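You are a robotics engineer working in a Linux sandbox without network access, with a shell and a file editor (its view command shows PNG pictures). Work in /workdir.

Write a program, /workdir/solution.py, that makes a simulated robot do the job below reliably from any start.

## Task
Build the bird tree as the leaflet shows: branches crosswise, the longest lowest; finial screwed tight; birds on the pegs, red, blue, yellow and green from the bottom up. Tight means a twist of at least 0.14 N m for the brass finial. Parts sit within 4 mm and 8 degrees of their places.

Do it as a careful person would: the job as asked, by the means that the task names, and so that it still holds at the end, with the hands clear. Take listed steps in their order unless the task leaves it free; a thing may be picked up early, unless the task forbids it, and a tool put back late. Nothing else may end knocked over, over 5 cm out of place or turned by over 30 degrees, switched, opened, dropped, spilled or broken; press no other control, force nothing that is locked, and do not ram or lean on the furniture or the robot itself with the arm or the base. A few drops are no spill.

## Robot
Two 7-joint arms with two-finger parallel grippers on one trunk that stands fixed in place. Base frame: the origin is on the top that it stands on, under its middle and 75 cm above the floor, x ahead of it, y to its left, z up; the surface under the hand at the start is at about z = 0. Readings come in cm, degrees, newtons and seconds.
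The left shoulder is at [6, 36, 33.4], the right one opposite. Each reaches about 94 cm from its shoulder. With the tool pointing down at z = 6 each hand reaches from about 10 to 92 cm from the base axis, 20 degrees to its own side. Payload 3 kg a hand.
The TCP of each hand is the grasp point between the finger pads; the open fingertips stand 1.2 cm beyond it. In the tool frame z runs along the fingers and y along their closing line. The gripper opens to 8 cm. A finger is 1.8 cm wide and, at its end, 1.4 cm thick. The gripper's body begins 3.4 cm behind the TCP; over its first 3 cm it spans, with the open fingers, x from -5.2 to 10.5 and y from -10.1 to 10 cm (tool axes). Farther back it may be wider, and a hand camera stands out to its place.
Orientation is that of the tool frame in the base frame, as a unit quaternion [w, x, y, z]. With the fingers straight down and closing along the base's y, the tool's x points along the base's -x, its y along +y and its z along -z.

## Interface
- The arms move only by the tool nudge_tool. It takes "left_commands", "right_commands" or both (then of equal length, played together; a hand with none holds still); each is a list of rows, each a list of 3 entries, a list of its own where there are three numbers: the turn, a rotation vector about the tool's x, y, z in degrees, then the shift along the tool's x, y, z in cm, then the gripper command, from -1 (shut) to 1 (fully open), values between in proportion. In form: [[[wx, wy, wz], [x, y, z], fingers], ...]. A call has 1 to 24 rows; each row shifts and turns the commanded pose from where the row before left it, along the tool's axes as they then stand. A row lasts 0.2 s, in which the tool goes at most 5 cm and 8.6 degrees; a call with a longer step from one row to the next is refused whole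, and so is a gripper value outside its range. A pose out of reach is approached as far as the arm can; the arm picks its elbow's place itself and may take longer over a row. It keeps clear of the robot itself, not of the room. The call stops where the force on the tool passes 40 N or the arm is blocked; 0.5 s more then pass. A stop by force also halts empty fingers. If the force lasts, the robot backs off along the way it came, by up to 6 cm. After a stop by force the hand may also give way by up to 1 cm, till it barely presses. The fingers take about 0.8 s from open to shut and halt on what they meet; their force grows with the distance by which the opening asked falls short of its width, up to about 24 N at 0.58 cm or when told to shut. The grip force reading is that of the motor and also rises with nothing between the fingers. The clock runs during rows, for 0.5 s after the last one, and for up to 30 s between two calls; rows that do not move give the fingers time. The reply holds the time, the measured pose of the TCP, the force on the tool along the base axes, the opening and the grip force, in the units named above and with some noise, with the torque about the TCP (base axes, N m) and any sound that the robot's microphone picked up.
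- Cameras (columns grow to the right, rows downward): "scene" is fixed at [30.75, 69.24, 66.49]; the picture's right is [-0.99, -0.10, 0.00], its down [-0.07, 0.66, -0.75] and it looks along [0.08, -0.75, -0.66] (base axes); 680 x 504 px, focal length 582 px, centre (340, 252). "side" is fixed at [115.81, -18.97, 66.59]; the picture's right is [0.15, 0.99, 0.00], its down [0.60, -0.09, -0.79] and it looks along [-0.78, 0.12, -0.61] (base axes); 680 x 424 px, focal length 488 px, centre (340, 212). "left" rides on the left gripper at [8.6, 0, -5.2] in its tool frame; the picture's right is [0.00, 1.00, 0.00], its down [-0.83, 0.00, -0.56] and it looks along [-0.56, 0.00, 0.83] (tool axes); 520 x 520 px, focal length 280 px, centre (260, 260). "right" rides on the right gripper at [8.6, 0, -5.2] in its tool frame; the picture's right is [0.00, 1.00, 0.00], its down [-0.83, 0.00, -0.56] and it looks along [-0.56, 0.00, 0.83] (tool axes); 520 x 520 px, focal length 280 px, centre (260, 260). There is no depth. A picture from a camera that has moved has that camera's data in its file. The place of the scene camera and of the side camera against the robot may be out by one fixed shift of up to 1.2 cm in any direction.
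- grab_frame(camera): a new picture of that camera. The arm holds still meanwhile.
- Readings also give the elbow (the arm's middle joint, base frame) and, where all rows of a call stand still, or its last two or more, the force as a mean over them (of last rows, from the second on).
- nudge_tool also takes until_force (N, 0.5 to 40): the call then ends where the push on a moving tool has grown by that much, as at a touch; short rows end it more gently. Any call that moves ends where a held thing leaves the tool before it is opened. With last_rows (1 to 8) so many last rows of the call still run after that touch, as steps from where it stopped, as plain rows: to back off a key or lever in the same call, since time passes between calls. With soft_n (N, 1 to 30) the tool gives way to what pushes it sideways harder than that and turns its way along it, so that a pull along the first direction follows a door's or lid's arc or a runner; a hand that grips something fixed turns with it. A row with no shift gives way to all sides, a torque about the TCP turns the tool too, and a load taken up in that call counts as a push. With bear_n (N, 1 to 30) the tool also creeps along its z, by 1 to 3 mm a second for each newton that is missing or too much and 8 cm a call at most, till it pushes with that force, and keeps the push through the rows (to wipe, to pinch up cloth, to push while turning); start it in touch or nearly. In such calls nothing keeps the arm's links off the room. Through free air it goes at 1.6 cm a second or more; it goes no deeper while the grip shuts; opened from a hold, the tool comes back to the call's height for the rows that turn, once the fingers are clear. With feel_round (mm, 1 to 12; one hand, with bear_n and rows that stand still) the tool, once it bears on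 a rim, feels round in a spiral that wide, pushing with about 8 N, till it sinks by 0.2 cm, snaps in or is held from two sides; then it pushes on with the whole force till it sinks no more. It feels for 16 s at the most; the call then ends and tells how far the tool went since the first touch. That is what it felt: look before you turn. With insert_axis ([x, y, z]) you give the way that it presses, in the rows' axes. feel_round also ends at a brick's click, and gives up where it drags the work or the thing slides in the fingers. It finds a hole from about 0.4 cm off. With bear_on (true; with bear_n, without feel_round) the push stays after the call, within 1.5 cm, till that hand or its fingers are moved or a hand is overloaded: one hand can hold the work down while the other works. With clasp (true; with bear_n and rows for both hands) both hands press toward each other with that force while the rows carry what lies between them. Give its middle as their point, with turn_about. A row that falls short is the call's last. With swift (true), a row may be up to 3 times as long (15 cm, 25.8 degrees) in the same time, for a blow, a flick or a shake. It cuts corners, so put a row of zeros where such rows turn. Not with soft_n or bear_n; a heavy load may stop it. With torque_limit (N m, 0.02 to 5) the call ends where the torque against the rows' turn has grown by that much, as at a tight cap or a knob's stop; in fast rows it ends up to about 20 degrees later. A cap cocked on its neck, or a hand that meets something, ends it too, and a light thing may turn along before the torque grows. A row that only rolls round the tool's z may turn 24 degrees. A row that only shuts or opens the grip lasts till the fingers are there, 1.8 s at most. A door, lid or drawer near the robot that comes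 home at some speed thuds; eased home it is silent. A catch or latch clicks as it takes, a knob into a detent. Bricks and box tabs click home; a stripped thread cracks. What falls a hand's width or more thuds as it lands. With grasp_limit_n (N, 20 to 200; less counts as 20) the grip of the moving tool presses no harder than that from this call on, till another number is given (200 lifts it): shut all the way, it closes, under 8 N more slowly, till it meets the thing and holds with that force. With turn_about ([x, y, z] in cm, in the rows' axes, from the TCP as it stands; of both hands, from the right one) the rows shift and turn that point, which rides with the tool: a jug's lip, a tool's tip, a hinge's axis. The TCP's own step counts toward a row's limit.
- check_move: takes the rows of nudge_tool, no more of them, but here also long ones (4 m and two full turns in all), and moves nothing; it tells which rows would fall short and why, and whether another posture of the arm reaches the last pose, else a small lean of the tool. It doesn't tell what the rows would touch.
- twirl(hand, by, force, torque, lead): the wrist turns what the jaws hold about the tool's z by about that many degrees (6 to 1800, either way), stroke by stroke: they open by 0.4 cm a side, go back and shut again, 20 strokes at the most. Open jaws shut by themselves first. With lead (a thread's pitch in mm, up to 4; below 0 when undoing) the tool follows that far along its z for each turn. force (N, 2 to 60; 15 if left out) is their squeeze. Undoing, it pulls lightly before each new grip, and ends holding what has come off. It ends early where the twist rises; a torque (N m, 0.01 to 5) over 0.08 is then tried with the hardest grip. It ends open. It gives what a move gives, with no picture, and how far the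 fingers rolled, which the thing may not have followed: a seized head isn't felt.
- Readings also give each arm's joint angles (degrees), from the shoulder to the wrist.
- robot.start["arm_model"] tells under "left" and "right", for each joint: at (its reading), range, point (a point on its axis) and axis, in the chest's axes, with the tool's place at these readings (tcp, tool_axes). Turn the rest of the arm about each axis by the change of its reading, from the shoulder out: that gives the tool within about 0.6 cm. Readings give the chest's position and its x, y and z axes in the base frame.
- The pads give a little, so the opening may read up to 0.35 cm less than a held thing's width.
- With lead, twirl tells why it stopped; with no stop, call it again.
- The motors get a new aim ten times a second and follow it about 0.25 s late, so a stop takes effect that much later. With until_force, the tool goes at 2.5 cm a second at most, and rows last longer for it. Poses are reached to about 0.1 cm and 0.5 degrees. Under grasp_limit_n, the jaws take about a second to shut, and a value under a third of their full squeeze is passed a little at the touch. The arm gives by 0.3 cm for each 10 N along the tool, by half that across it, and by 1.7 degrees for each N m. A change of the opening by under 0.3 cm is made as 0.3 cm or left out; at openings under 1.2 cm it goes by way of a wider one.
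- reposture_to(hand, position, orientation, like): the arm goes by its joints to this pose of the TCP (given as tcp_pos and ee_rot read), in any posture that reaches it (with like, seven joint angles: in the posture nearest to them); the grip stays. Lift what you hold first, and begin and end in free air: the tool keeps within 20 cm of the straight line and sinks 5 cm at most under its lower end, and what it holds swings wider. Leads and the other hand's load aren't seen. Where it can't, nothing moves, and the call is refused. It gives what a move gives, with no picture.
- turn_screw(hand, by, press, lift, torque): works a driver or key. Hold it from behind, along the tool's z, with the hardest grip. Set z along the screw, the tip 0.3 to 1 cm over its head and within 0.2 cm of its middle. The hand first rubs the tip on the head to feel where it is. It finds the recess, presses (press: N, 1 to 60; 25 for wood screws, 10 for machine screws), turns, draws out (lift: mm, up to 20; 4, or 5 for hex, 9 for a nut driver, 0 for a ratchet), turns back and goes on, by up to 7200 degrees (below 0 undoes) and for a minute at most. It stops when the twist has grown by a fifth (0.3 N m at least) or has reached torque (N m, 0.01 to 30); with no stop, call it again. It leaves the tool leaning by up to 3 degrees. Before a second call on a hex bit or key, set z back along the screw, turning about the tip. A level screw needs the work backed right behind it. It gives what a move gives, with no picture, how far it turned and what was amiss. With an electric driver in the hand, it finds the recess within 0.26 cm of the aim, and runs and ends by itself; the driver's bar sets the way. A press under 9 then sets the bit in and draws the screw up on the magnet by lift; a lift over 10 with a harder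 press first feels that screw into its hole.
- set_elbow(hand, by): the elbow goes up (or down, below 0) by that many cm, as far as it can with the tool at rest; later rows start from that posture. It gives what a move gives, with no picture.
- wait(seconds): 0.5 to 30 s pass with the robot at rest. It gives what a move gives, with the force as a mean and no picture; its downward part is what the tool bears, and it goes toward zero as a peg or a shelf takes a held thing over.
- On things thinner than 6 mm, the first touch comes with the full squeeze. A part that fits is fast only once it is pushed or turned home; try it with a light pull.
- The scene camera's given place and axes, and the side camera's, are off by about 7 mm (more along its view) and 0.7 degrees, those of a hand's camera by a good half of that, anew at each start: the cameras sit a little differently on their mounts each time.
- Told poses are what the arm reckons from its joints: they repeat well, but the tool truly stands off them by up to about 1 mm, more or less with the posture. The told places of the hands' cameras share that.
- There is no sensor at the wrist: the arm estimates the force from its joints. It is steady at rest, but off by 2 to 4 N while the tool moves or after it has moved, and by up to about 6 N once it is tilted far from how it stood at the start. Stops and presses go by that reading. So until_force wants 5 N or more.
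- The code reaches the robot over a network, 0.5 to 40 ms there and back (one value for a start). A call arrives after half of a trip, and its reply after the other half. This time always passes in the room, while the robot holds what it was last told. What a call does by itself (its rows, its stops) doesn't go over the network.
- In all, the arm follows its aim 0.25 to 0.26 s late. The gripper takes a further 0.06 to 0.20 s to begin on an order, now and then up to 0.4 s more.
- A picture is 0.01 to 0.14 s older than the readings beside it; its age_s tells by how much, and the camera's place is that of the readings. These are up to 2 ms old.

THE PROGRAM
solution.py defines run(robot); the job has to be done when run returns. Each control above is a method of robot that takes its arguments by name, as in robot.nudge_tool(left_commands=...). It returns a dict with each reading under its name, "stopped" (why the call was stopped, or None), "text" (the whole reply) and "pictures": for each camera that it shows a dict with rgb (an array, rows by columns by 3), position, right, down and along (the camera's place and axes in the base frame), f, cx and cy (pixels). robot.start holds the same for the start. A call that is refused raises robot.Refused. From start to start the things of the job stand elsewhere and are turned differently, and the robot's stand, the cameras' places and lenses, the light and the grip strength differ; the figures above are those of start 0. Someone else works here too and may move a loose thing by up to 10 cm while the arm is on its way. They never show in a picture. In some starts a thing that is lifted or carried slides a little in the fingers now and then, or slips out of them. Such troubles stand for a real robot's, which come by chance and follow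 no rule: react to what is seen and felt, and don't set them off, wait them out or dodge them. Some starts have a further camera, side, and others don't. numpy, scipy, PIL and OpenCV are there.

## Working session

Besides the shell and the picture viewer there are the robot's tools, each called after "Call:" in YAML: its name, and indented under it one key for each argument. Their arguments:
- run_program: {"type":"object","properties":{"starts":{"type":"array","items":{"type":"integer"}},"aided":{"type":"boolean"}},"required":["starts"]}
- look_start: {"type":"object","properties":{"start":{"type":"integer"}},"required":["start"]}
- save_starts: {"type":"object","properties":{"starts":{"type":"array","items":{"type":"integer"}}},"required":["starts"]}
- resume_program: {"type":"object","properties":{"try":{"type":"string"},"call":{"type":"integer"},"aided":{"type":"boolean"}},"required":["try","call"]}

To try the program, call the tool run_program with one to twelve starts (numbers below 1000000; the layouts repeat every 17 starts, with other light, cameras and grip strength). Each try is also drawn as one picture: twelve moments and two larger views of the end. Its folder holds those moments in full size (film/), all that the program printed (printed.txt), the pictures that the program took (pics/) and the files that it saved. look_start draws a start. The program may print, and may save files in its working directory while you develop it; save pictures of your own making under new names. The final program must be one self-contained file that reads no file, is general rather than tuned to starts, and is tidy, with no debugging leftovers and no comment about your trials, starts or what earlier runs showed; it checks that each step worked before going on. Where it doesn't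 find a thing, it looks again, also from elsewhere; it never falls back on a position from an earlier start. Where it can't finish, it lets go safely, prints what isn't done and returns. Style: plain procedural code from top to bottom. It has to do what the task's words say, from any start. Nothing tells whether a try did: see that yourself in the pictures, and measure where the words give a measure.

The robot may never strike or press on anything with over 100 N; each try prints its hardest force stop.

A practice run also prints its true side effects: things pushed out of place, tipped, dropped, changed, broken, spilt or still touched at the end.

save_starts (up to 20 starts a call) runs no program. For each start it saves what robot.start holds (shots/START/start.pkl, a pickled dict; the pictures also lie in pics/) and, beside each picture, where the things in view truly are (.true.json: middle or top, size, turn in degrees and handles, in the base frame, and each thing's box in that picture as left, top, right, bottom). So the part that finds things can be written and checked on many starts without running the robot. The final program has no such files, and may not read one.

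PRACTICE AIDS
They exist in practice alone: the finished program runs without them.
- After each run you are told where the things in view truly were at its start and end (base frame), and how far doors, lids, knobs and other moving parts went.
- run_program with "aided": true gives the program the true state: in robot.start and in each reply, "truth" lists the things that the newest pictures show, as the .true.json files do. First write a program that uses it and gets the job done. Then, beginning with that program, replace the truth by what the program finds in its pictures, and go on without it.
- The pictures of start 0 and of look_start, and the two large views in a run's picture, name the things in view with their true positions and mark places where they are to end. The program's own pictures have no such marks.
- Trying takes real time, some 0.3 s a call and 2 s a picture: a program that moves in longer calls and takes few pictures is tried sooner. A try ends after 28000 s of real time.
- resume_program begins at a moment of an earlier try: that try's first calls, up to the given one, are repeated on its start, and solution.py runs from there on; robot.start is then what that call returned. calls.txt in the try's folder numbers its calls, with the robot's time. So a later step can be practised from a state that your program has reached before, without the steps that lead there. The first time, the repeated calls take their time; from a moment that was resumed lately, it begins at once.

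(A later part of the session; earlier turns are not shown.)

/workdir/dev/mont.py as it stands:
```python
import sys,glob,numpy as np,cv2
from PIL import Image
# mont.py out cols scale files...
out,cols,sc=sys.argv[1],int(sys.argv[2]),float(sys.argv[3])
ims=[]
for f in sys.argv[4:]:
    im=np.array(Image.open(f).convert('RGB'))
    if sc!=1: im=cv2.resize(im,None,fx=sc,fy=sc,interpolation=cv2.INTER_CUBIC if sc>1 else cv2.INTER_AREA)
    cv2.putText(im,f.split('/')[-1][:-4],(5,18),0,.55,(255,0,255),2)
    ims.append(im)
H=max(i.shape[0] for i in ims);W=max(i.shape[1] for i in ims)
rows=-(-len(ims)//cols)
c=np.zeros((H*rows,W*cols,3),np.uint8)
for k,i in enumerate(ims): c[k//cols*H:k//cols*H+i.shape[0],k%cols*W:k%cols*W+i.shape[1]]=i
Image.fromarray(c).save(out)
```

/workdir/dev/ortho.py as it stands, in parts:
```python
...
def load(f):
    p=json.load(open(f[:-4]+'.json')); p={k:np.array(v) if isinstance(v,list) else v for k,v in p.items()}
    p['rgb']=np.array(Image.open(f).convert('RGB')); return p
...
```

```bash
cd /workdir; cat dev/xlib.py; cat dev/e6.py; cat runs/009_start1/calls.txt | cut -c1-200 | tail -90
```

```text
import numpy as np, time, pickle, os
from scipy.spatial.transform import Rotation as Rot
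DOWN=np.array([[-1.,0,0],[0,1,0],[0,0,-1]])
class S: pass
def Rz(a): return Rot.from_euler('z',a,degrees=True).as_matrix()
def Ry(a): return Rot.from_euler('y',a,degrees=True).as_matrix()
def Rx(a): return Rot.from_euler('x',a,degrees=True).as_matrix()
def ori(yaw,tilt=0):
    "tilt>0: fingers point forward (away from the camera side), camera on top"
    return Rz(yaw)@Ry(-tilt)@DOWN
def init(robot):
    S.r=robot; S.last=robot.start; S.g={'left':1.,'right':1.}; S.log=[]
def pose(h):
    q=S.last[h+'_ee_rot']
    return np.array(S.last[h+'_tcp_pos'],float),Rot.from_quat([q[1],q[2],q[3],q[0]]).as_matrix()
def rows_to(p0,R0,p1,R1,g,step=4.5,ang=8):
    rv=Rot.from_matrix(R0.T@R1).as_rotvec()
    n=int(max(1,np.ceil(np.linalg.norm(p1-p0)/step),np.ceil(np.degrees(np.linalg.norm(rv))/ang)))
    rows=[];R=R0
    for i in range(n):
        rows.append([np.degrees(rv/n).tolist(),(R.T@(p1-p0)/n).tolist(),g])
        R=R@Rot.from_rotvec(rv/n).as_matrix()
    return rows
def go(h,p,R=None,g=None,step=4.5,ang=8,**kw):
    p0,R0=pose(h)
    if R is None: R=R0
    if g is not None: S.g[h]=g
    rows=rows_to(p0,R0,np.array(p,float),R,S.g[h],step,ang)
    for i in range(0,len(rows),24):
        t=time.time()
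        S.last=S.r.nudge_tool(**{h+'_commands':rows[i:i+24]},**kw)
        if S.last['stopped']: print('STOP',S.last['stopped'][:75]); break
    p2,R2=pose(h)
    print(h[0],'go',np.round(p,2),'err',np.round(p2-p,2),round(np.degrees(Rot.from_matrix(R2.T@R).magnitude()),2),'F',S.last[h+'_ft_force'],'w',S.last[h+'_width'],'t',S.last['time'])
    return S.last
def grip(h,g,**kw):
    S.g[h]=g
    S.last=S.r.nudge_tool(**{h+'_commands':[[[0,0,0],[0,0,0],g]]},**kw)
    print(h,'grip',g,'w',S.last[h+'_width'],S.last[h+'_gripper_force'],S.last['stopped'],S.last[h+'_ft_force'])
def snap(cam,tag=''):
    t=time.time()
    r=S.r.grab_frame(camera=cam)
    S.last={**S.last,**r}
    S.log.append((tag,cam,{k:v for k,v in r.items()}))
    print('snap',len(S.log)-1,end='; ')
    return r['pictures'][cam]
def dump(): pickle.dump(S.log,open('log.pkl','wb'))
CAM=np.array([8.6,0,-5.2]); ALONG=np.array([-.5614,0,.8276])
def view(h,target,dist,yaw,tilt,up=0):
    R=ori(yaw,tilt)
    a=Ry(up)@ALONG
    p=np.array(target)-R@(CAM+a*dist)
    go(h,p,R)
def rep(h,p,R,like=None):
    q=Rot.from_matrix(R).as_quat()
    kw={} if like is None else {'like':like}
    S.last=S.r.reposture_to(hand=h,position=list(p),orientation=[q[3],q[0],q[1],q[2]],**kw)
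    print('rep',S.last[h+'_tcp_pos'],S.last[h+'_joint angles'],S.last['stopped'],S.last['time'])
def still(h,n=1): return [[[0,0,0],[0,0,0],S.g[h]]]*n
def extra(): return [l for l in S.last['text'].split('\n') if not l.startswith(('left_','right_','chest','time','left joints','right joints'))]
def feel(h,mm,N,axis=(0,0,-1)):
    p,R=pose(h)
    S.last=S.r.nudge_tool(**{h+'_commands':still(h,2)},bear_n=N,feel_round=mm,insert_axis=(R.T@np.array(axis,float)).tolist())
    print('feel',S.last[h+'_tcp_pos'],S.last[h+'_ft_force'],S.last['time'],S.last['stopped'],extra())
def run(robot):
    init(robot)
    C=np.array([52.5,-17,0])
    h='right'; S.g[h]=-1
    p,R=pose(h)
    go(h,[p[0],p[1],17.5]); grip(h,0); print(extra()); go(h,[52.5,-30,24]); go(h,[50,-45,25])
    h='left'
    R=ori(-90,0)
    grip(h,.1)
    go(h,[64.78,-14.07,27],R); go(h,[64.78,-14.07,2.6],R,step=2); grip(h,-1); snap(h)
    go(h,[64.78,-14.07,27],R); go(h,C+[.1,0,24.5],R); snap(h)
    go(h,C+[.1,0,22],R,until_force=5,step=.2); snap(h); print(extra())
    feel(h,3,5); snap(h)
    for k in range(4):
        S.last=robot.twirl(hand=h,by=720,force=20,torque=.2,lead=1.0); print(S.last['time'],S.last[h+'_tcp_pos'],S.last[h+'_width'],S.last[h+'_wrist_torque'],S.last[h+'_ft_force'],S.last[h+'_joint angles'],extra()); snap(h)
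        if S.last['stopped']: break
    print({k:v for k,v in S.last.items() if k not in('text','pictures') and not k.startswith(('left_','right_'))})
    grip(h,.1)
    go(h,C+[0,0,30]); go(h,[52.5,-5,30],R); snap(h)
    # bird
    R=ori(157+90-360+180,20)
    R=ori(157+90-360,0)
    go(h,[49.2,9.9,20],R); go(h,[49.2,9.9,2.7],R); grip(h,-1)
    go(h,[49.2,9.9,16],R); R=ori(-90,0); go(h,[52.6,-6.5,13],R); snap(h)
    go(h,[52.6,-6.5,11],R); snap(h)
    go(h,[52.6,-6.5,9],R,until_force=5,step=.2); snap(h); print(extra())
    feel(h,3,12); snap(h)
    p=pose(h)[0]
    for d in [(0,0),(.1,0),(-.1,0),(0,.1),(0,-.1),(.15,0),(-.15,0),(0,.2),(0,-.2)]:
        go(h,[p[0],p[1],11],R,step=.3); go(h,[p[0]+d[0],p[1]+d[1],10.9],R,step=.1)
        print(d,end=' ');go(h,[p[0]+d[0],p[1]+d[1],9.2],R,step=.2,until_force=6); print(extra()[:1])
    dump()
88 109.2 s nudge_tool
89 109.2 s grab_frame
90 110.0 s nudge_tool
91 111.1 s nudge_tool
92 113.0 s nudge_tool
93 113.0 s grab_frame
94 114.1 s nudge_tool
95 115.3 s nudge_tool
96 118.0 s nudge_tool
97 118.0 s grab_frame
98 118.7 s nudge_tool
99 119.8 s nudge_tool
100 121.0 s nudge_tool
101 121.0 s grab_frame
102 121.7 s nudge_tool
103 122.8 s nudge_tool
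104 124.2 s nudge_tool
105 124.2 s grab_frame
106 125.0 s nudge_tool
107 126.1 s nudge_tool
108 127.6 s nudge_tool
109 127.6 s grab_frame
110 128.7 s nudge_tool
111 129.8 s nudge_tool
112 131.1 s nudge_tool
113 132.6 s nudge_tool
114 133.8 s nudge_tool
115 136.0 s nudge_tool
116 139.1 s nudge_tool
117 140.2 s nudge_tool
118 140.2 s grab_frame
119 142.0 s nudge_tool
120 143.1 s nudge_tool
121 143.1 s grab_frame
122 145.4 s nudge_tool
123 145.4 s grab_frame
124 162.5 s nudge_tool
125 162.5 s grab_frame
126 212.6 s twirl
127 212.7 s grab_frame
128 262.8 s twirl
129 262.8 s grab_frame
130 314.9 s twirl
131 314.9 s grab_frame
132 351.4 s twirl
133 351.4 s grab_frame
134 352.3 s nudge_tool
135 353.2 s nudge_tool
136 354.4 s nudge_tool
137 354.4 s grab_frame
138 356.0 s nudge_tool
139 357.4 s nudge_tool
140 358.5 s nudge_tool
141 359.6 s nudge_tool
142 360.9 s nudge_tool
143 360.9 s grab_frame
144 361.7 s nudge_tool
145 361.7 s grab_frame
146 364.4 s nudge_tool
147 364.4 s grab_frame
148 372.9 s nudge_tool
149 372.9 s grab_frame
150 378.3 s nudge_tool
151 379.6 s nudge_tool
152 380.7 s nudge_tool
153 383.1 s nudge_tool
154 385.0 s nudge_tool
155 385.9 s nudge_tool
156 388.2 s nudge_tool
157 390.1 s nudge_tool
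158 391.1 s nudge_tool
159 393.4 s nudge_tool
160 395.1 s nudge_tool
161 396.0 s nudge_tool
162 398.4 s nudge_tool
163 400.3 s nudge_tool
164 401.4 s nudge_tool
165 403.7 s nudge_tool
166 405.6 s nudge_tool
167 406.9 s nudge_tool
168 409.2 s nudge_tool
169 411.1 s nudge_tool
170 412.2 s nudge_tool
171 414.6 s nudge_tool
172 416.5 s nudge_tool
173 417.6 s nudge_tool
174 419.9 s nudge_tool
175 421.9 s nudge_tool
176 423.0 s nudge_tool
177 425.3 s nudge_tool
```

```bash
cd /workdir; ls runs/009_start1 runs/009_start1/pics; python dev/mont.py dev/o.png 4 0.75 $(ls runs/009_start1/pics/*left.png | tail -13 | head -12)
```

```text
runs/009_start1:
calls.txt
film
film.png
log.pkl
pics
printed.txt
solution.py

runs/009_start1/pics:
129_right.json
129_right.png
140_left.json
140_left.png
143_left.json
143_left.png
146_left.json
146_left.png
149_left.json
149_left.png
152_left.json
152_left.png
155_left.json
155_left.png
158_left.json
158_left.png
161_left.json
161_left.png
165_left.json
165_left.png
171_left.json
171_left.png
173_left.json
173_left.png
175_left.json
175_left.png
178_left.json
178_left.png
```

View /workdir/dev/o.png

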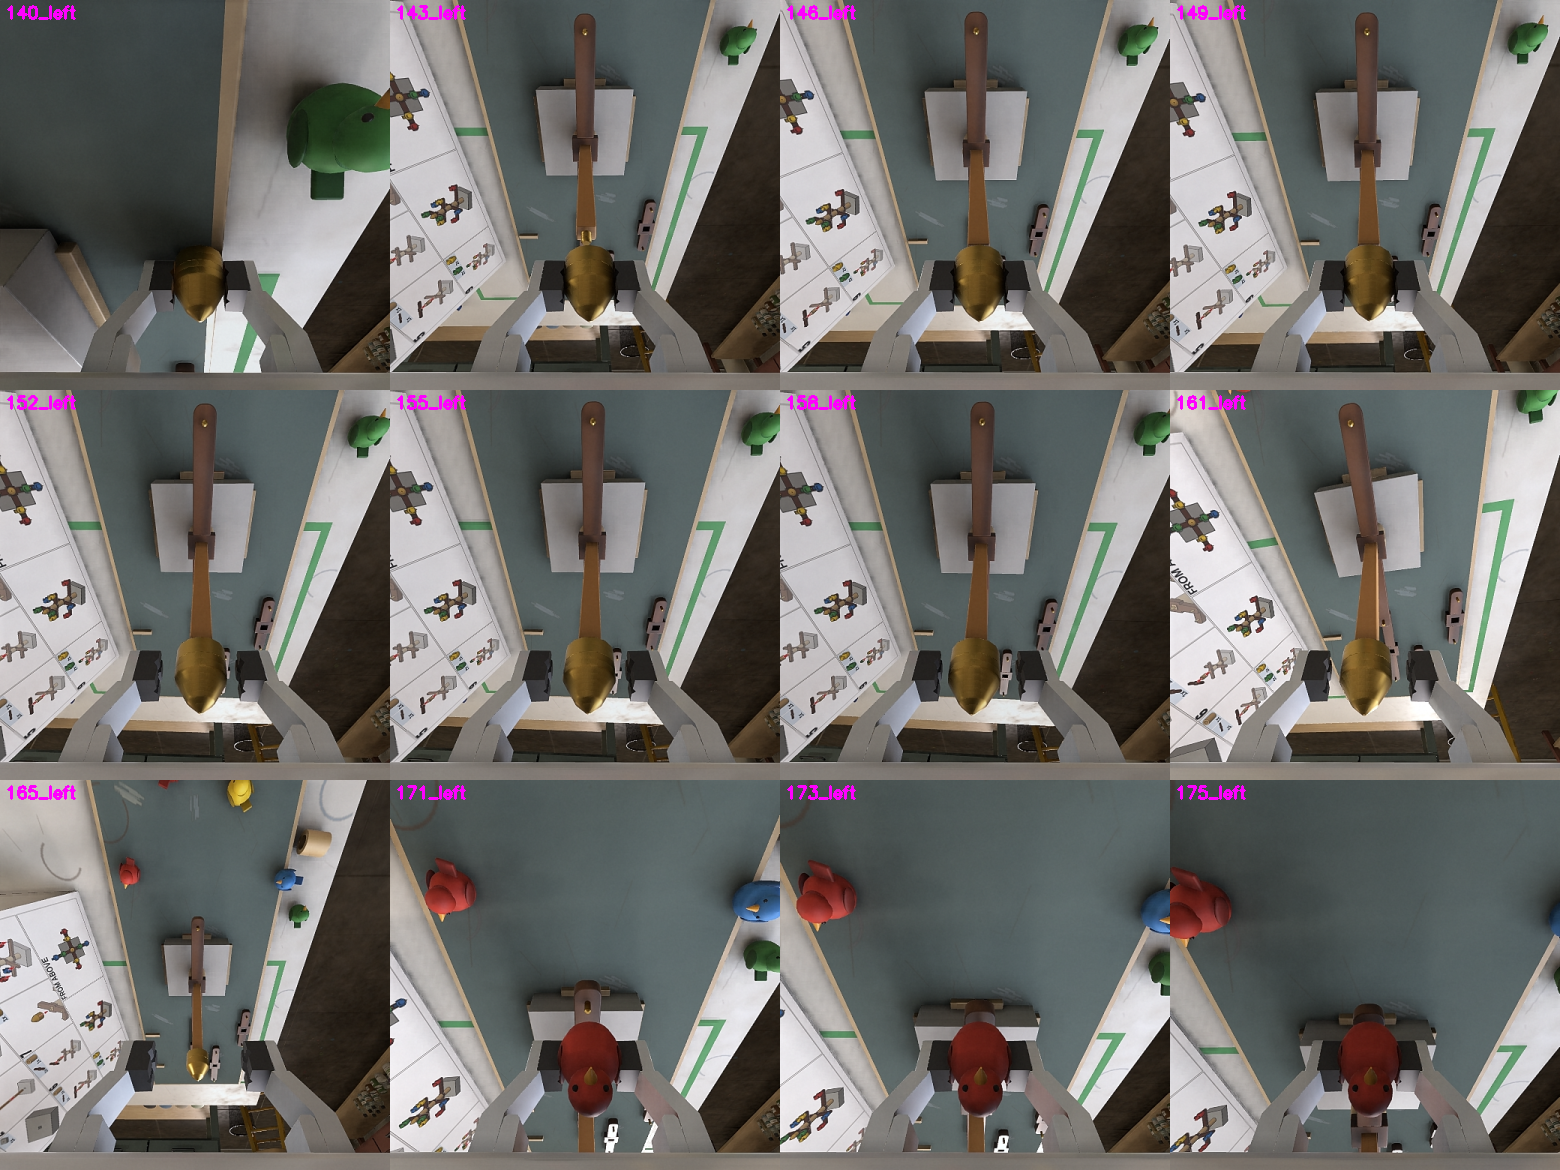

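View /workdir/runs/009_start1/film.png

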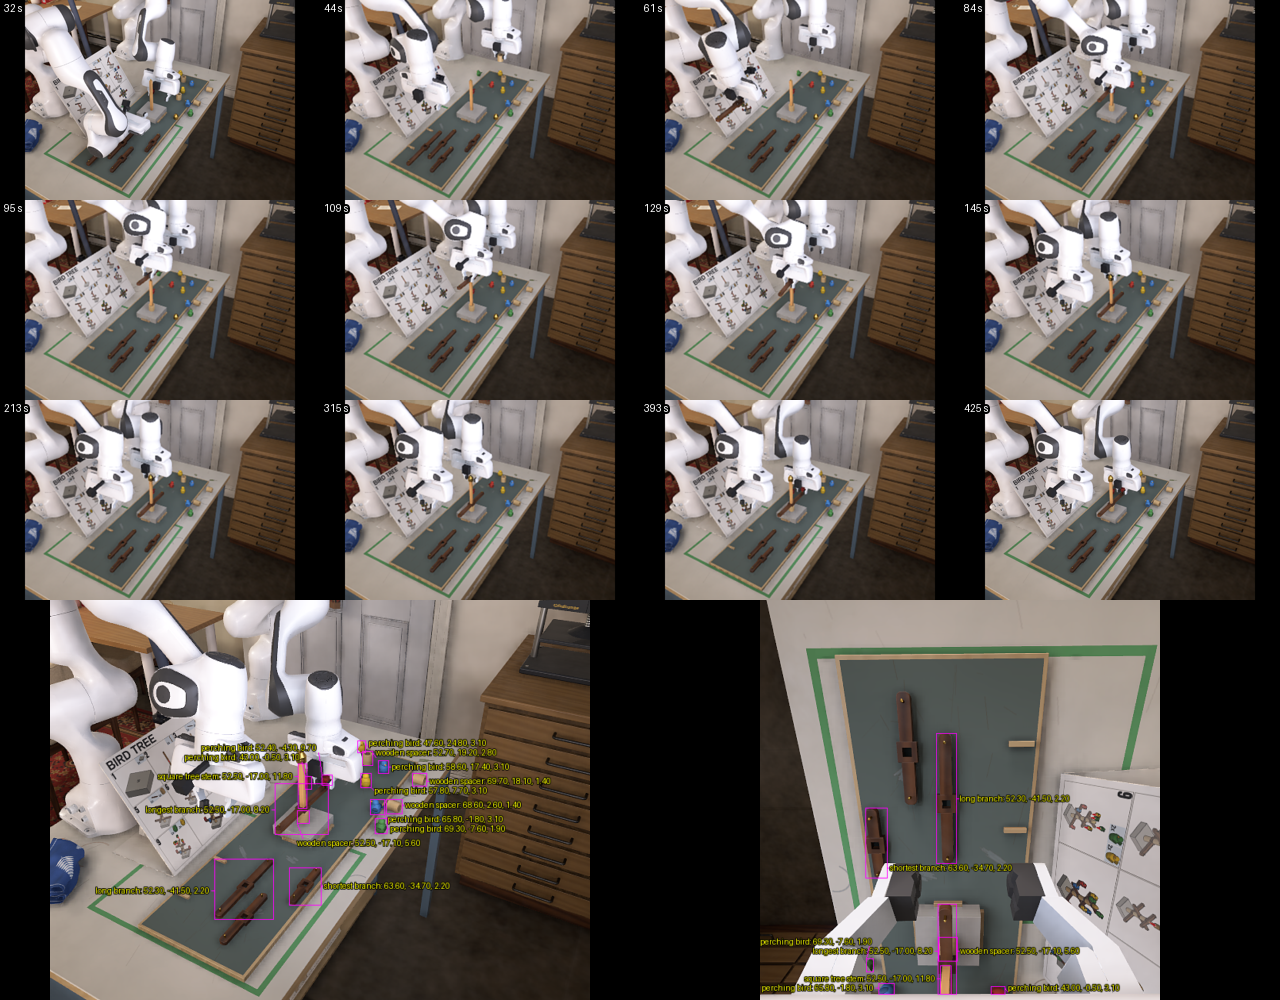

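```bash
cd /workdir; python dev/mont.py dev/o.png 2 1.5 runs/009_start1/pics/17[1358]_left.png; ls runs/009_start1/film; tail -5 runs/009_start1/printed.txt | cut -c1-300
```

```text
00_32s.png
01_44s.png
02_61s.png
03_84s.png
04_95s.png
05_109s.png
06_129s.png
07_145s.png
08_213s.png
09_315s.png
10_393s.png
11_425s.png
['stops so far: 2, the hardest at 45 N']
l go [52.59 -6.23 11.  ] err [-0.03 -0.02  0.13] 0.18 F [1.7, -0.5, -2.6] w 2.34 t 421.9
l go [52.59 -6.43 10.9 ] err [ 0.03  0.07 -0.09] 0.37 F [1.4, 0.1, -1.7] w 2.34 t 423.0
(0, -0.2) l go [52.59 -6.43  9.2 ] err [-0.02 -0.07  0.01] 0.26 F [0.9, -0.7, -0.9] w 2.34 t 425.3
['stops so far: 2, the hardest at 45 N']
```

View /workdir/dev/o.png

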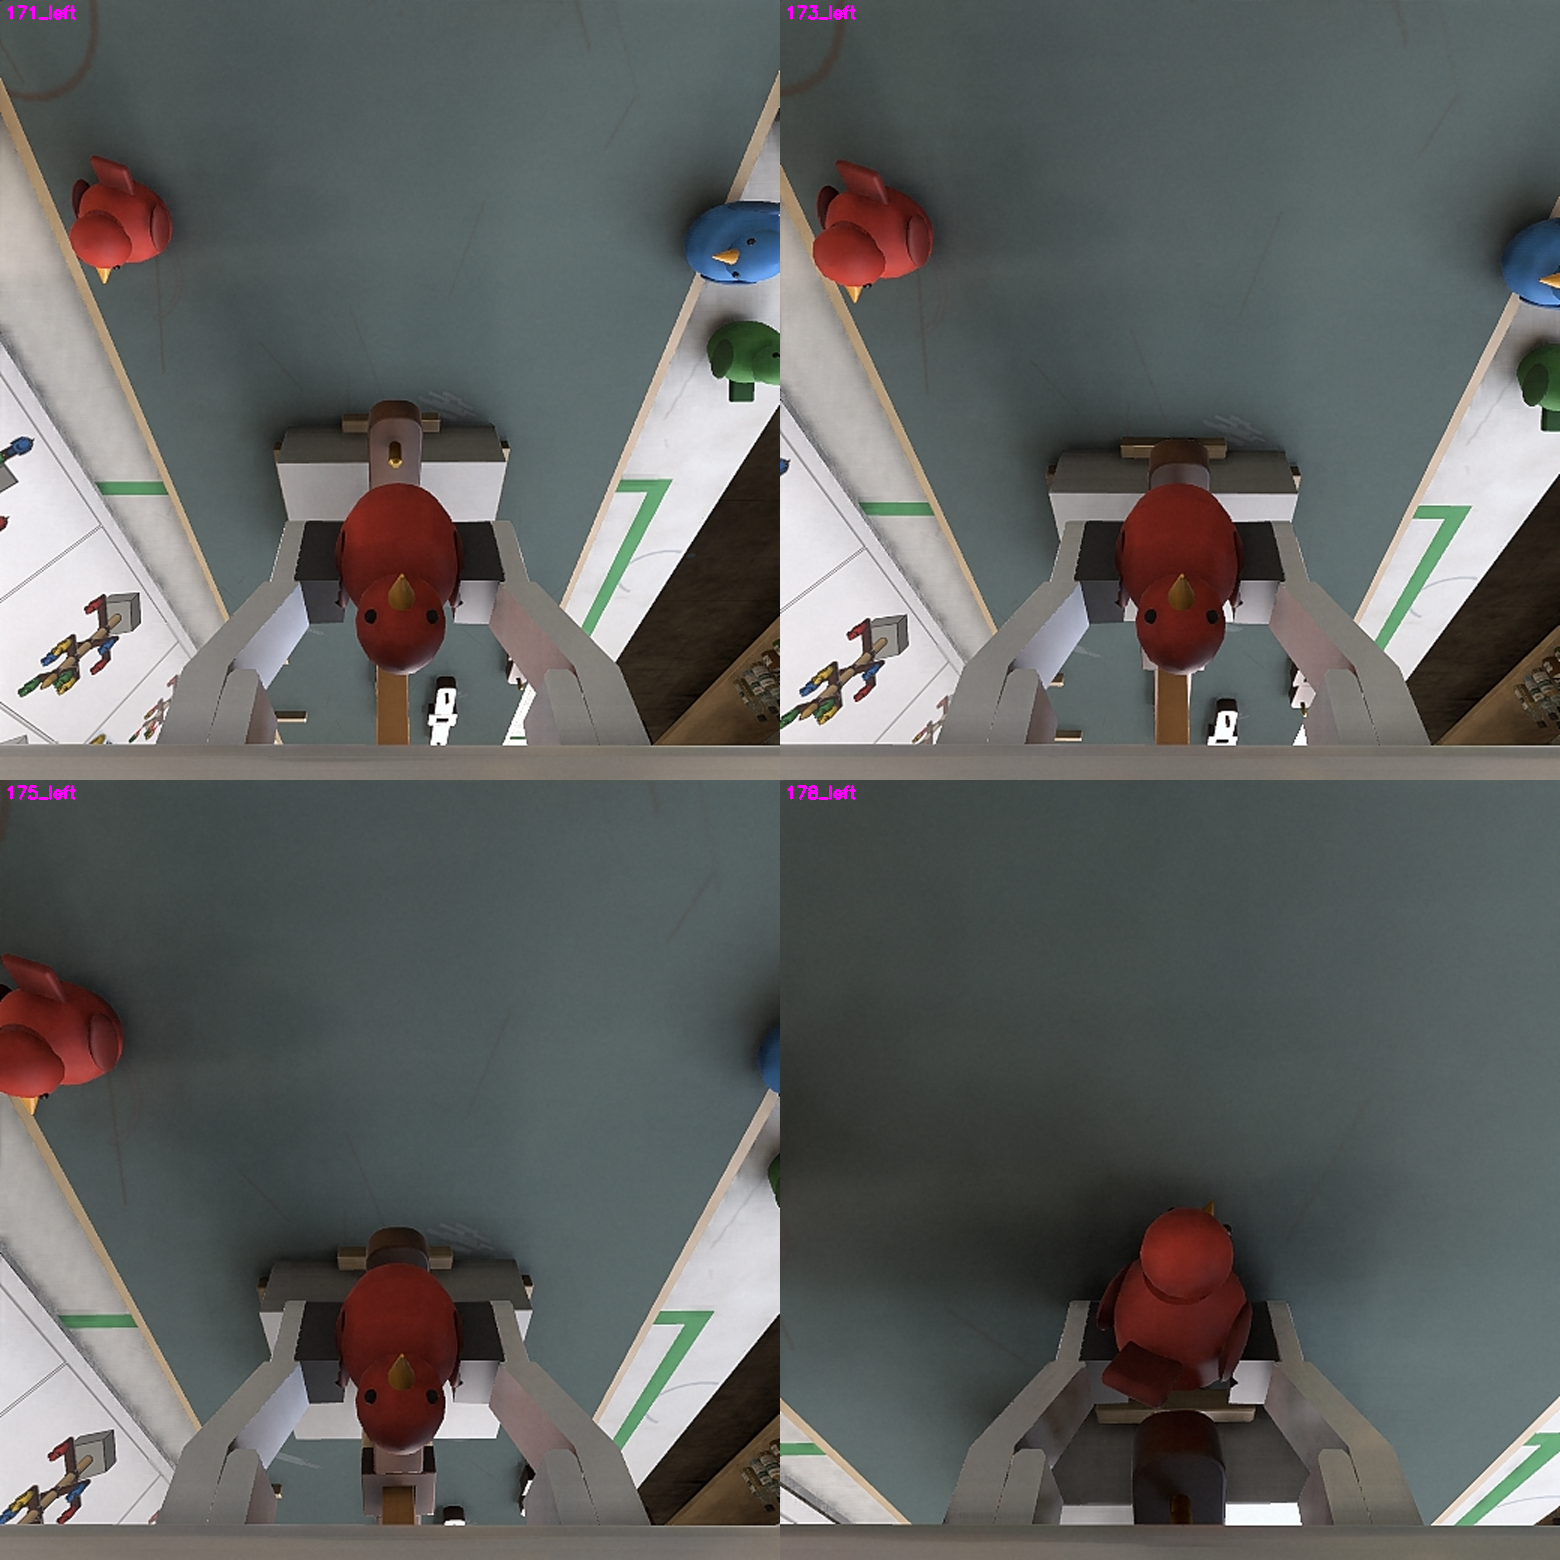

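```bash
cd /workdir; python -c "
import pickle,json
s=pickle.load(open('shots/1/start.pkl','rb'))
for h in ('left','right'):
    m=s['arm_model'][h]
    print(type(m), m.keys() if isinstance(m,dict) else '')
    print(json.dumps(m))
print([k for k in s])
for i in range(17):
    s=pickle.load(open(f'shots/{i}/start.pkl','rb'))
    print(i,s['left_tcp_pos'],s['right_tcp_pos'],s['chest position'],list(s['pictures']), s['pictures']['scene']['position'], s['arm_model']['left']['joints'][0]['point'] if 'joints' in s['arm_model']['left'] else '')
"; cat dev/cal0.py dev/mont.py
```

```text
<class 'dict'> dict_keys(['at', 'range', 'point', 'axis', 'slides', 'tcp', 'tool_axes'])
{"at": [28.97, 13.26, 4.03, 109.04, -1.08, 57.75, 33.62], "range": [[-164.0, 164.0], [-99.0, 99.0], [-164.0, 164.0], [6.0, 174.0], [-164.0, 164.0], [-33.0, 179.0], [-209.0, 119.0]], "point": [[6.0, 36.0, 0.0], [6.0, 36.0, 0.0], [12.34, 32.49, 30.76], [19.07, 28.1, 28.87], [49.92, 7.9, 15.35], [49.92, 7.9, 15.35], [57.25, 3.05, 4.65]], "axis": [[0.0, 0.0, -1.0], [0.4843, 0.8749, 0.0], [-0.2007, 0.1111, -0.9733], [0.5429, 0.8396, -0.0161], [-0.7054, 0.4664, 0.5338], [0.5514, 0.8342, -0.0002], [0.0004, 0.0, 1.0]], "slides": [false, false, false, false, false, false, false], "tcp": [57.25, 3.05, -5.35], "tool_axes": [[-1.0, -0.0028, 0.0004], [-0.0028, 1.0, 0.0], [-0.0004, 0.0, -1.0]]}
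<class 'dict'> dict_keys(['at', 'range', 'point', 'axis', 'slides', 'tcp', 'tool_axes'])
{"at": [-14.02, -19.58, 1.93, 151.8, 0.95, 47.68, -12.67], "range": [[-164.0, 164.0], [-99.0, 99.0], [-164.0, 164.0], [6.0, 174.0], [-164.0, 164.0], [-33.0, 179.0], [-209.0, 119.0]], "point": [[6.0, -36.0, 0.0], [6.0, -36.0, 0.0], [-4.27, -33.43, 29.78], [3.33, -35.05, 32.54], [36.49, -42.45, 12.84], [36.49, -42.45, 12.84], [45.09, -44.4, 2.15]], "axis": [[0.0, 0.0, 1.0], [0.2423, 0.9702, 0.0], [-0.3251, 0.0812, 0.9422], [0.2114, 0.9773, -0.0113], [0.7221, -0.1639, -0.6721], [0.2223, 0.975, 0.001], [0.0018, 0.0006, -1.0]], "slides": [false, false, false, false, false, false, false], "tcp": [45.11, -44.39, -7.85], "tool_axes": [[-1.0, 0.0031, -0.0018], [0.0031, 1.0, 0.0006], [0.0018, 0.0006, -1.0]]}
['stopped', 'text', 'time', 'left_tcp_pos', 'left_ee_rot', 'left_ft_force', 'left_wrist_torque', 'left_width', 'left_gripper_force', 'left_joint angles', 'left_elbow', 'right_tcp_pos', 'right_ee_rot', 'right_ft_force', 'right_wrist_torque', 'right_width', 'right_gripper_force', 'right_joint angles', 'right_elbow', 'chest position', 'chest axes', 'pictures', 'arm_model']
0 [54.42, 13.71, 31.11] [41.73, -34.47, 31.6] [0.01, -0.01, 33.4] ['scene', 'right', 'left', 'side'] [30.75 69.24 66.49] 
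1 [57.25, 3.06, 28.04] [45.1, -44.39, 25.54] [0.0, -0.01, 33.4] ['scene', 'right', 'left', 'side'] [ 109.97 -108.98   86.13] 
2 [54.27, 3.13, 30.58] [32.85, -41.76, 31.24] [-0.01, 0.0, 33.4] ['scene', 'right', 'left', 'side'] [113.09  40.49  67.8 ] 
3 [48.48, 2.19, 28.36] [47.78, -44.93, 33.68] [-0.01, -0.0, 33.38] ['scene', 'right', 'left', 'side'] [ 99.11 -57.37  85.32] 
4 [66.05, 3.23, 25.74] [43.07, -47.61, 33.03] [-0.01, 0.0, 33.39] ['scene', 'right', 'left', 'side'] [ 75.08 -72.71  84.86] 
5 [54.53, 2.49, 35.13] [39.5, -38.5, 35.85] [-0.02, 0.01, 33.4] ['scene', 'right', 'left', 'side'] [ 92.04 -66.32  84.68] 
6 [59.54, 3.42, 35.54] [49.58, -45.34, 25.86] [-0.01, 0.01, 33.4] ['scene', 'right', 'left', 'side'] [105.75 -63.81  77.25] 
7 [66.99, 5.12, 25.55] [44.62, -46.54, 34.43] [0.0, 0.01, 33.42] ['scene', 'right', 'left', 'side'] [ 93.96 -70.9   86.77] 
8 [55.77, -4.5, 26.1] [42.13, -36.84, 29.88] [0.01, -0.02, 33.39] ['scene', 'right', 'left', 'side'] [ 82.18 -76.96  80.6 ] 
9 [55.02, -5.18, 28.89] [41.47, -52.86, 28.77] [0.0, -0.0, 33.41] ['scene', 'right', 'left', 'side'] [ 101.55 -110.64   85.27] 
10 [53.16, -1.63, 36.39] [37.83, -37.83, 32.96] [-0.0, 0.02, 33.39] ['scene', 'right', 'left', 'side'] [114.62 -89.72 104.49] 
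11 [51.74, 0.74, 27.43] [43.41, -51.3, 32.57] [-0.02, -0.0, 33.41] ['scene', 'right', 'left', 'side'] [91.25 46.73 85.83] 
12 [53.61, 1.65, 25.74] [37.12, -41.36, 29.26] [-0.02, 0.01, 33.41] ['scene', 'right', 'left', 'side'] [ 72.93 -90.38  66.65] 
13 [61.53, 14.45, 28.9] [56.13, -41.62, 27.67] [0.02, -0.0, 33.41] ['scene', 'right', 'left', 'side'] [23.75 68.31 72.68] 
14 [57.2, 53.47, 25.8] [40.59, -48.77, 29.83] [0.0, -0.01, 33.39] ['scene', 'right', 'left', 'side'] [102.13  61.42  82.86] 
15 [61.89, 1.97, 28.66] [40.56, -48.02, 30.9] [-0.02, -0.01, 33.4] ['scene', 'right', 'left', 'side'] [ 107.59 -104.39   92.41] 
16 [63.38, 2.1, 33.26] [45.85, -49.1, 29.42] [0.0, 0.01, 33.39] ['scene', 'right', 'left', 'side'] [ 96.35 -68.39  85.67] 
import pickle,numpy as np,cv2,sys
from scipy.optimize import least_squares
from scipy.spatial.transform import Rotation as Rot
from scipy.ndimage import map_coordinates, gaussian_filter
L=pickle.load(open('../runs/005_start1/log.pkl','rb'))
def view(e):
    tag,cam,r=e; p=r['pictures'][cam]
    R=np.stack([p['right'],p['down'],p['along']],1); u,_,vt=np.linalg.svd(R); R=u@vt
    return dict(R=R,t=np.array(p['position']),rgb=p['rgb'],f=p['f'],cx=p['cx'],cy=p['cy'],tag=tag,cam=cam,r=r)
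V=[view(e) for e in L]
def project(v,X,c=np.zeros(10)):
    R=v['R']@Rot.from_rotvec(np.radians(c[3:6])).as_matrix(); t=v['t']+v['R']@c[:3]
    d=(X-t)@R; x=d[...,:2]/d[...,2:]
    x=x*(1+c[7]*(x**2).sum(-1,keepdims=True))
    return x*(v['f']+c[6])+np.array([v['cx']-.5+c[8],v['cy']-.5+c[9]])
def sq(b,half,s):
    a=np.radians(b[3]);R=np.array([[np.cos(a),-np.sin(a),0],[np.sin(a),np.cos(a),0],[0,0,1]])
    C=np.array([[1,1,0],[-1,1,0],[-1,-1,0],[1,-1,0],[1,1,0]])*half
    P=np.concatenate([C[i]+(C[i+1]-C[i])*s[:,None] for i in range(4)])
    T=np.concatenate([np.tile(C[i+1]-C[i],(len(s),1)) for i in range(4)])
    return P@R.T+b[:3],T@R.T
def pts(b):
    P,T=sq(b,b[4],np.linspace(.08,.92,20));P2,T2=sq(b,b[5],np.linspace(.3,.7,5))
    return np.vstack([P,P2]),np.vstack([T,-T2])
def measure(v,b,c,w):
    P,T=pts(b); x=project(v,P,c); t=project(v,P+T*1e-3,c)-x; t/=np.linalg.norm(t,axis=1)[:,None]
    n=np.stack([t[:,1],-t[:,0]],1)*-1
    cen=project(v,b[:3],c); sg=np.sign(((x-cen)*n).sum(1)); sg[80:]*=-1; n*=sg[:,None]
    g=gaussian_filter(v['rgb'].astype(float).mean(2),.6)
    s=np.arange(-w,w+.01,.25); q=x[:,None]+s[None,:,None]*n[:,None]
    pr=map_coordinates(g,[q[...,1],q[...,0]],order=3); d=-np.gradient(pr,axis=1)
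    k=d[:,1:-1].argmax(1)+1; i=np.arange(len(k))
    off=.5*(d[i,k-1]-d[i,k+1])/(d[i,k-1]-2*d[i,k]+d[i,k+1]-1e-9)
    return x+n*(s[k]+.25*np.clip(off,-1,1))[:,None],n
if __name__=='__main__':
  for cam in ['left','right']:
   for free in [[0,1,2,3,4,5],[0,1,2,3,4,5,6,7]]:
    vs=[v for v in V if v['tag']=='base' and v['cam']==cam]
    b=np.array([53,-17,4.2,0,5,.65]);c=np.zeros(10)
    for w in [16,10,5,3,2]:
        M=[measure(v,b,c,w) for v in vs]
        def res(x):
            cc=np.zeros(10);cc[free]=x[6:]
            P,_=pts(x[:6])
            r=np.concatenate([((project(v,P,cc)-m)*n).sum(1) for v,(m,n) in zip(vs,M)])
            return r
        s=least_squares(res,np.r_[b,c[free]],loss='cauchy',f_scale=w/6)
        b=s.x[:6];c=np.zeros(10);c[free]=s.x[6:]
    r=res(s.x).reshape(len(vs),-1)
    print(cam,b.round(3),c.round(3),'med',np.median(abs(r),1).round(2))
    if len(free)==6: np.save(f'cal_{cam}.npy',c)
import sys,glob,numpy as np,cv2
from PIL import Image
# mont.py out cols scale files...
out,cols,sc=sys.argv[1],int(sys.argv[2]),float(sys.argv[3])
ims=[]
for f in sys.argv[4:]:
    im=np.array(Image.open(f).convert('RGB'))
    if sc!=1: im=cv2.resize(im,None,fx=sc,fy=sc,interpolation=cv2.INTER_CUBIC if sc>1 else cv2.INTER_AREA)
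    cv2.putText(im,f.split('/')[-1][:-4],(5,18),0,.55,(255,0,255),2)
    ims.append(im)
H=max(i.shape[0] for i in ims);W=max(i.shape[1] for i in ims)
rows=-(-len(ims)//cols)
c=np.zeros((H*rows,W*cols,3),np.uint8)
for k,i in enumerate(ims): c[k//cols*H:k//cols*H+i.shape[0],k%cols*W:k%cols*W+i.shape[1]]=i
Image.fromarray(c).save(out)
```

```bash
cd /workdir; ls shots/0/pics; python dev/mont.py dev/o.png 2 1.2 shots/0/pics/000_scene.png shots/0/pics/000_side.png shots/1/pics/000_scene.png shots/13/pics/000_scene.png
```

```text
000_left.json
000_left.png
000_left.true.json
000_right.json
000_right.png
000_right.true.json
000_scene.json
000_scene.png
000_scene.true.json
000_side.json
000_side.png
000_side.true.json
```

View /workdir/dev/o.png

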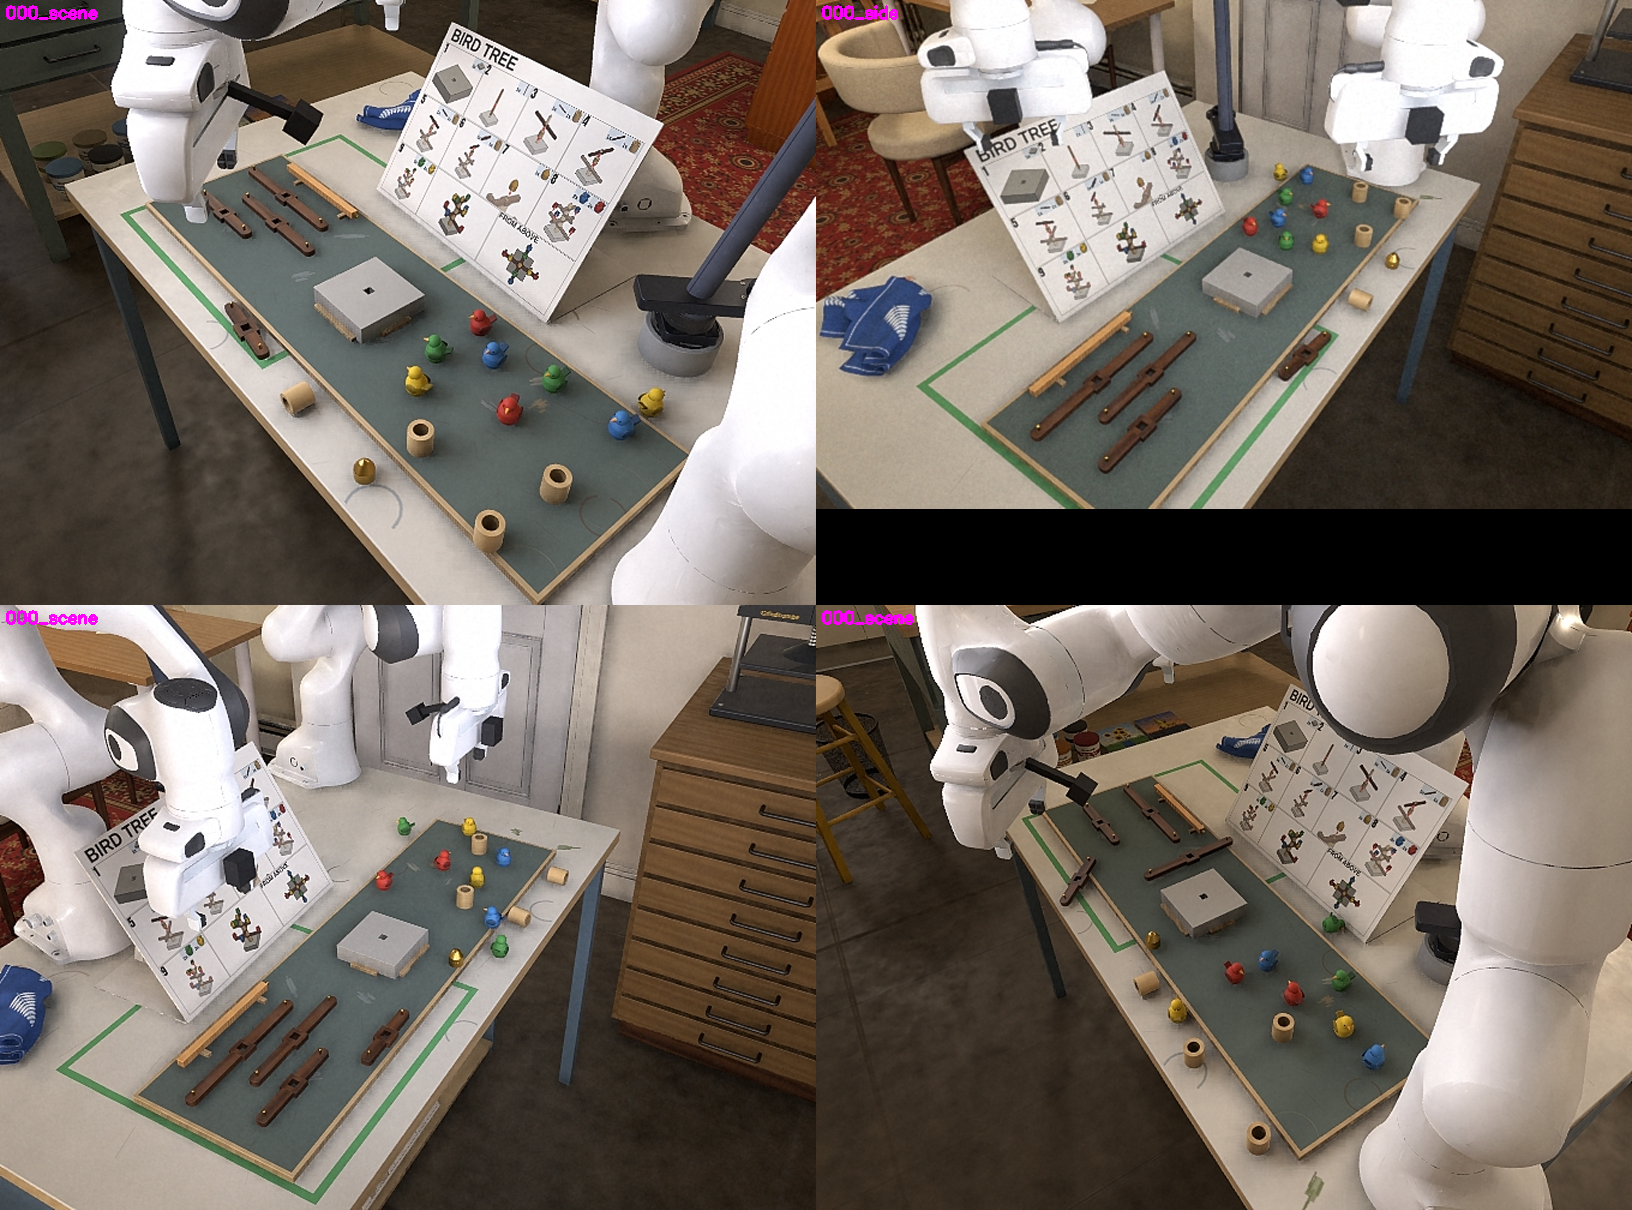

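```bash
cd /workdir; cat > dev/t.py <<'E'
import pickle,numpy as np,cv2
from PIL import Image
from scipy.spatial.transform import Rotation as Rot
def box(lo,hi):
    P=np.array([[x,y,z] for x in (lo[0],hi[0]) for y in (lo[1],hi[1]) for z in (lo[2],hi[2])])
    E=[(i,j) for i in range(8) for j in range(i) if bin(i^j).count('1')==1]
    return P,E
B=[((-1.9,-10.1,-9.5),(1.9,10.1,-3.6)),((-5.2,-1.6,-8.1),(-1.9,1.6,-4.5)),((7,-1.3,-8.3),(10.8,1.3,-4.9)),((-4.4,-4.4,-16),(4.4,4.4,-10.3)),((-2.5,-9,-16),(2.5,0,-10.3))]
out=[]
for i,cam,h in [(0,'side','left'),(0,'side','right'),(0,'scene','left'),(1,'scene','right'),(1,'scene','left'),(2,'scene','left'),(14,'scene','right'),(12,'scene','right')]:
    s=pickle.load(open(f'shots/{i}/start.pkl','rb'));p=s['pictures'][cam]
    q=s[h+'_ee_rot'];R=Rot.from_quat([*q[1:],q[0]]).as_matrix();t=np.array(s[h+'_tcp_pos'])
    C=np.stack([p['right'],p['down'],p['along']],1)
    def pr(X):
        d=(X@R.T+t-p['position'])@C; return d[...,:2]/d[...,2:]*p['f']+[p['cx'],p['cy']]
    k=3;im=cv2.resize(p['rgb'],None,fx=k,fy=k,interpolation=cv2.INTER_CUBIC)
    for lo,hi in B:
        P,E=box(lo,hi);x=(pr(P)*k).astype(int)
        for a,b in E: cv2.line(im,tuple(x[a]),tuple(x[b]),(255,0,255),1)
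    c=(pr(np.array([0,0,-9.]))*k).astype(int)
    im=cv2.copyMakeBorder(im,400,400,400,400,0)
    out.append(cv2.resize(im[c[1]+100:c[1]+700,c[0]+100:c[0]+700],(400,400),interpolation=cv2.INTER_AREA))
Image.fromarray(np.vstack([np.hstack(out[:4]),np.hstack(out[4:])])).save('dev/o.png')
E
python dev/t.py
```

```text
(no output)
```

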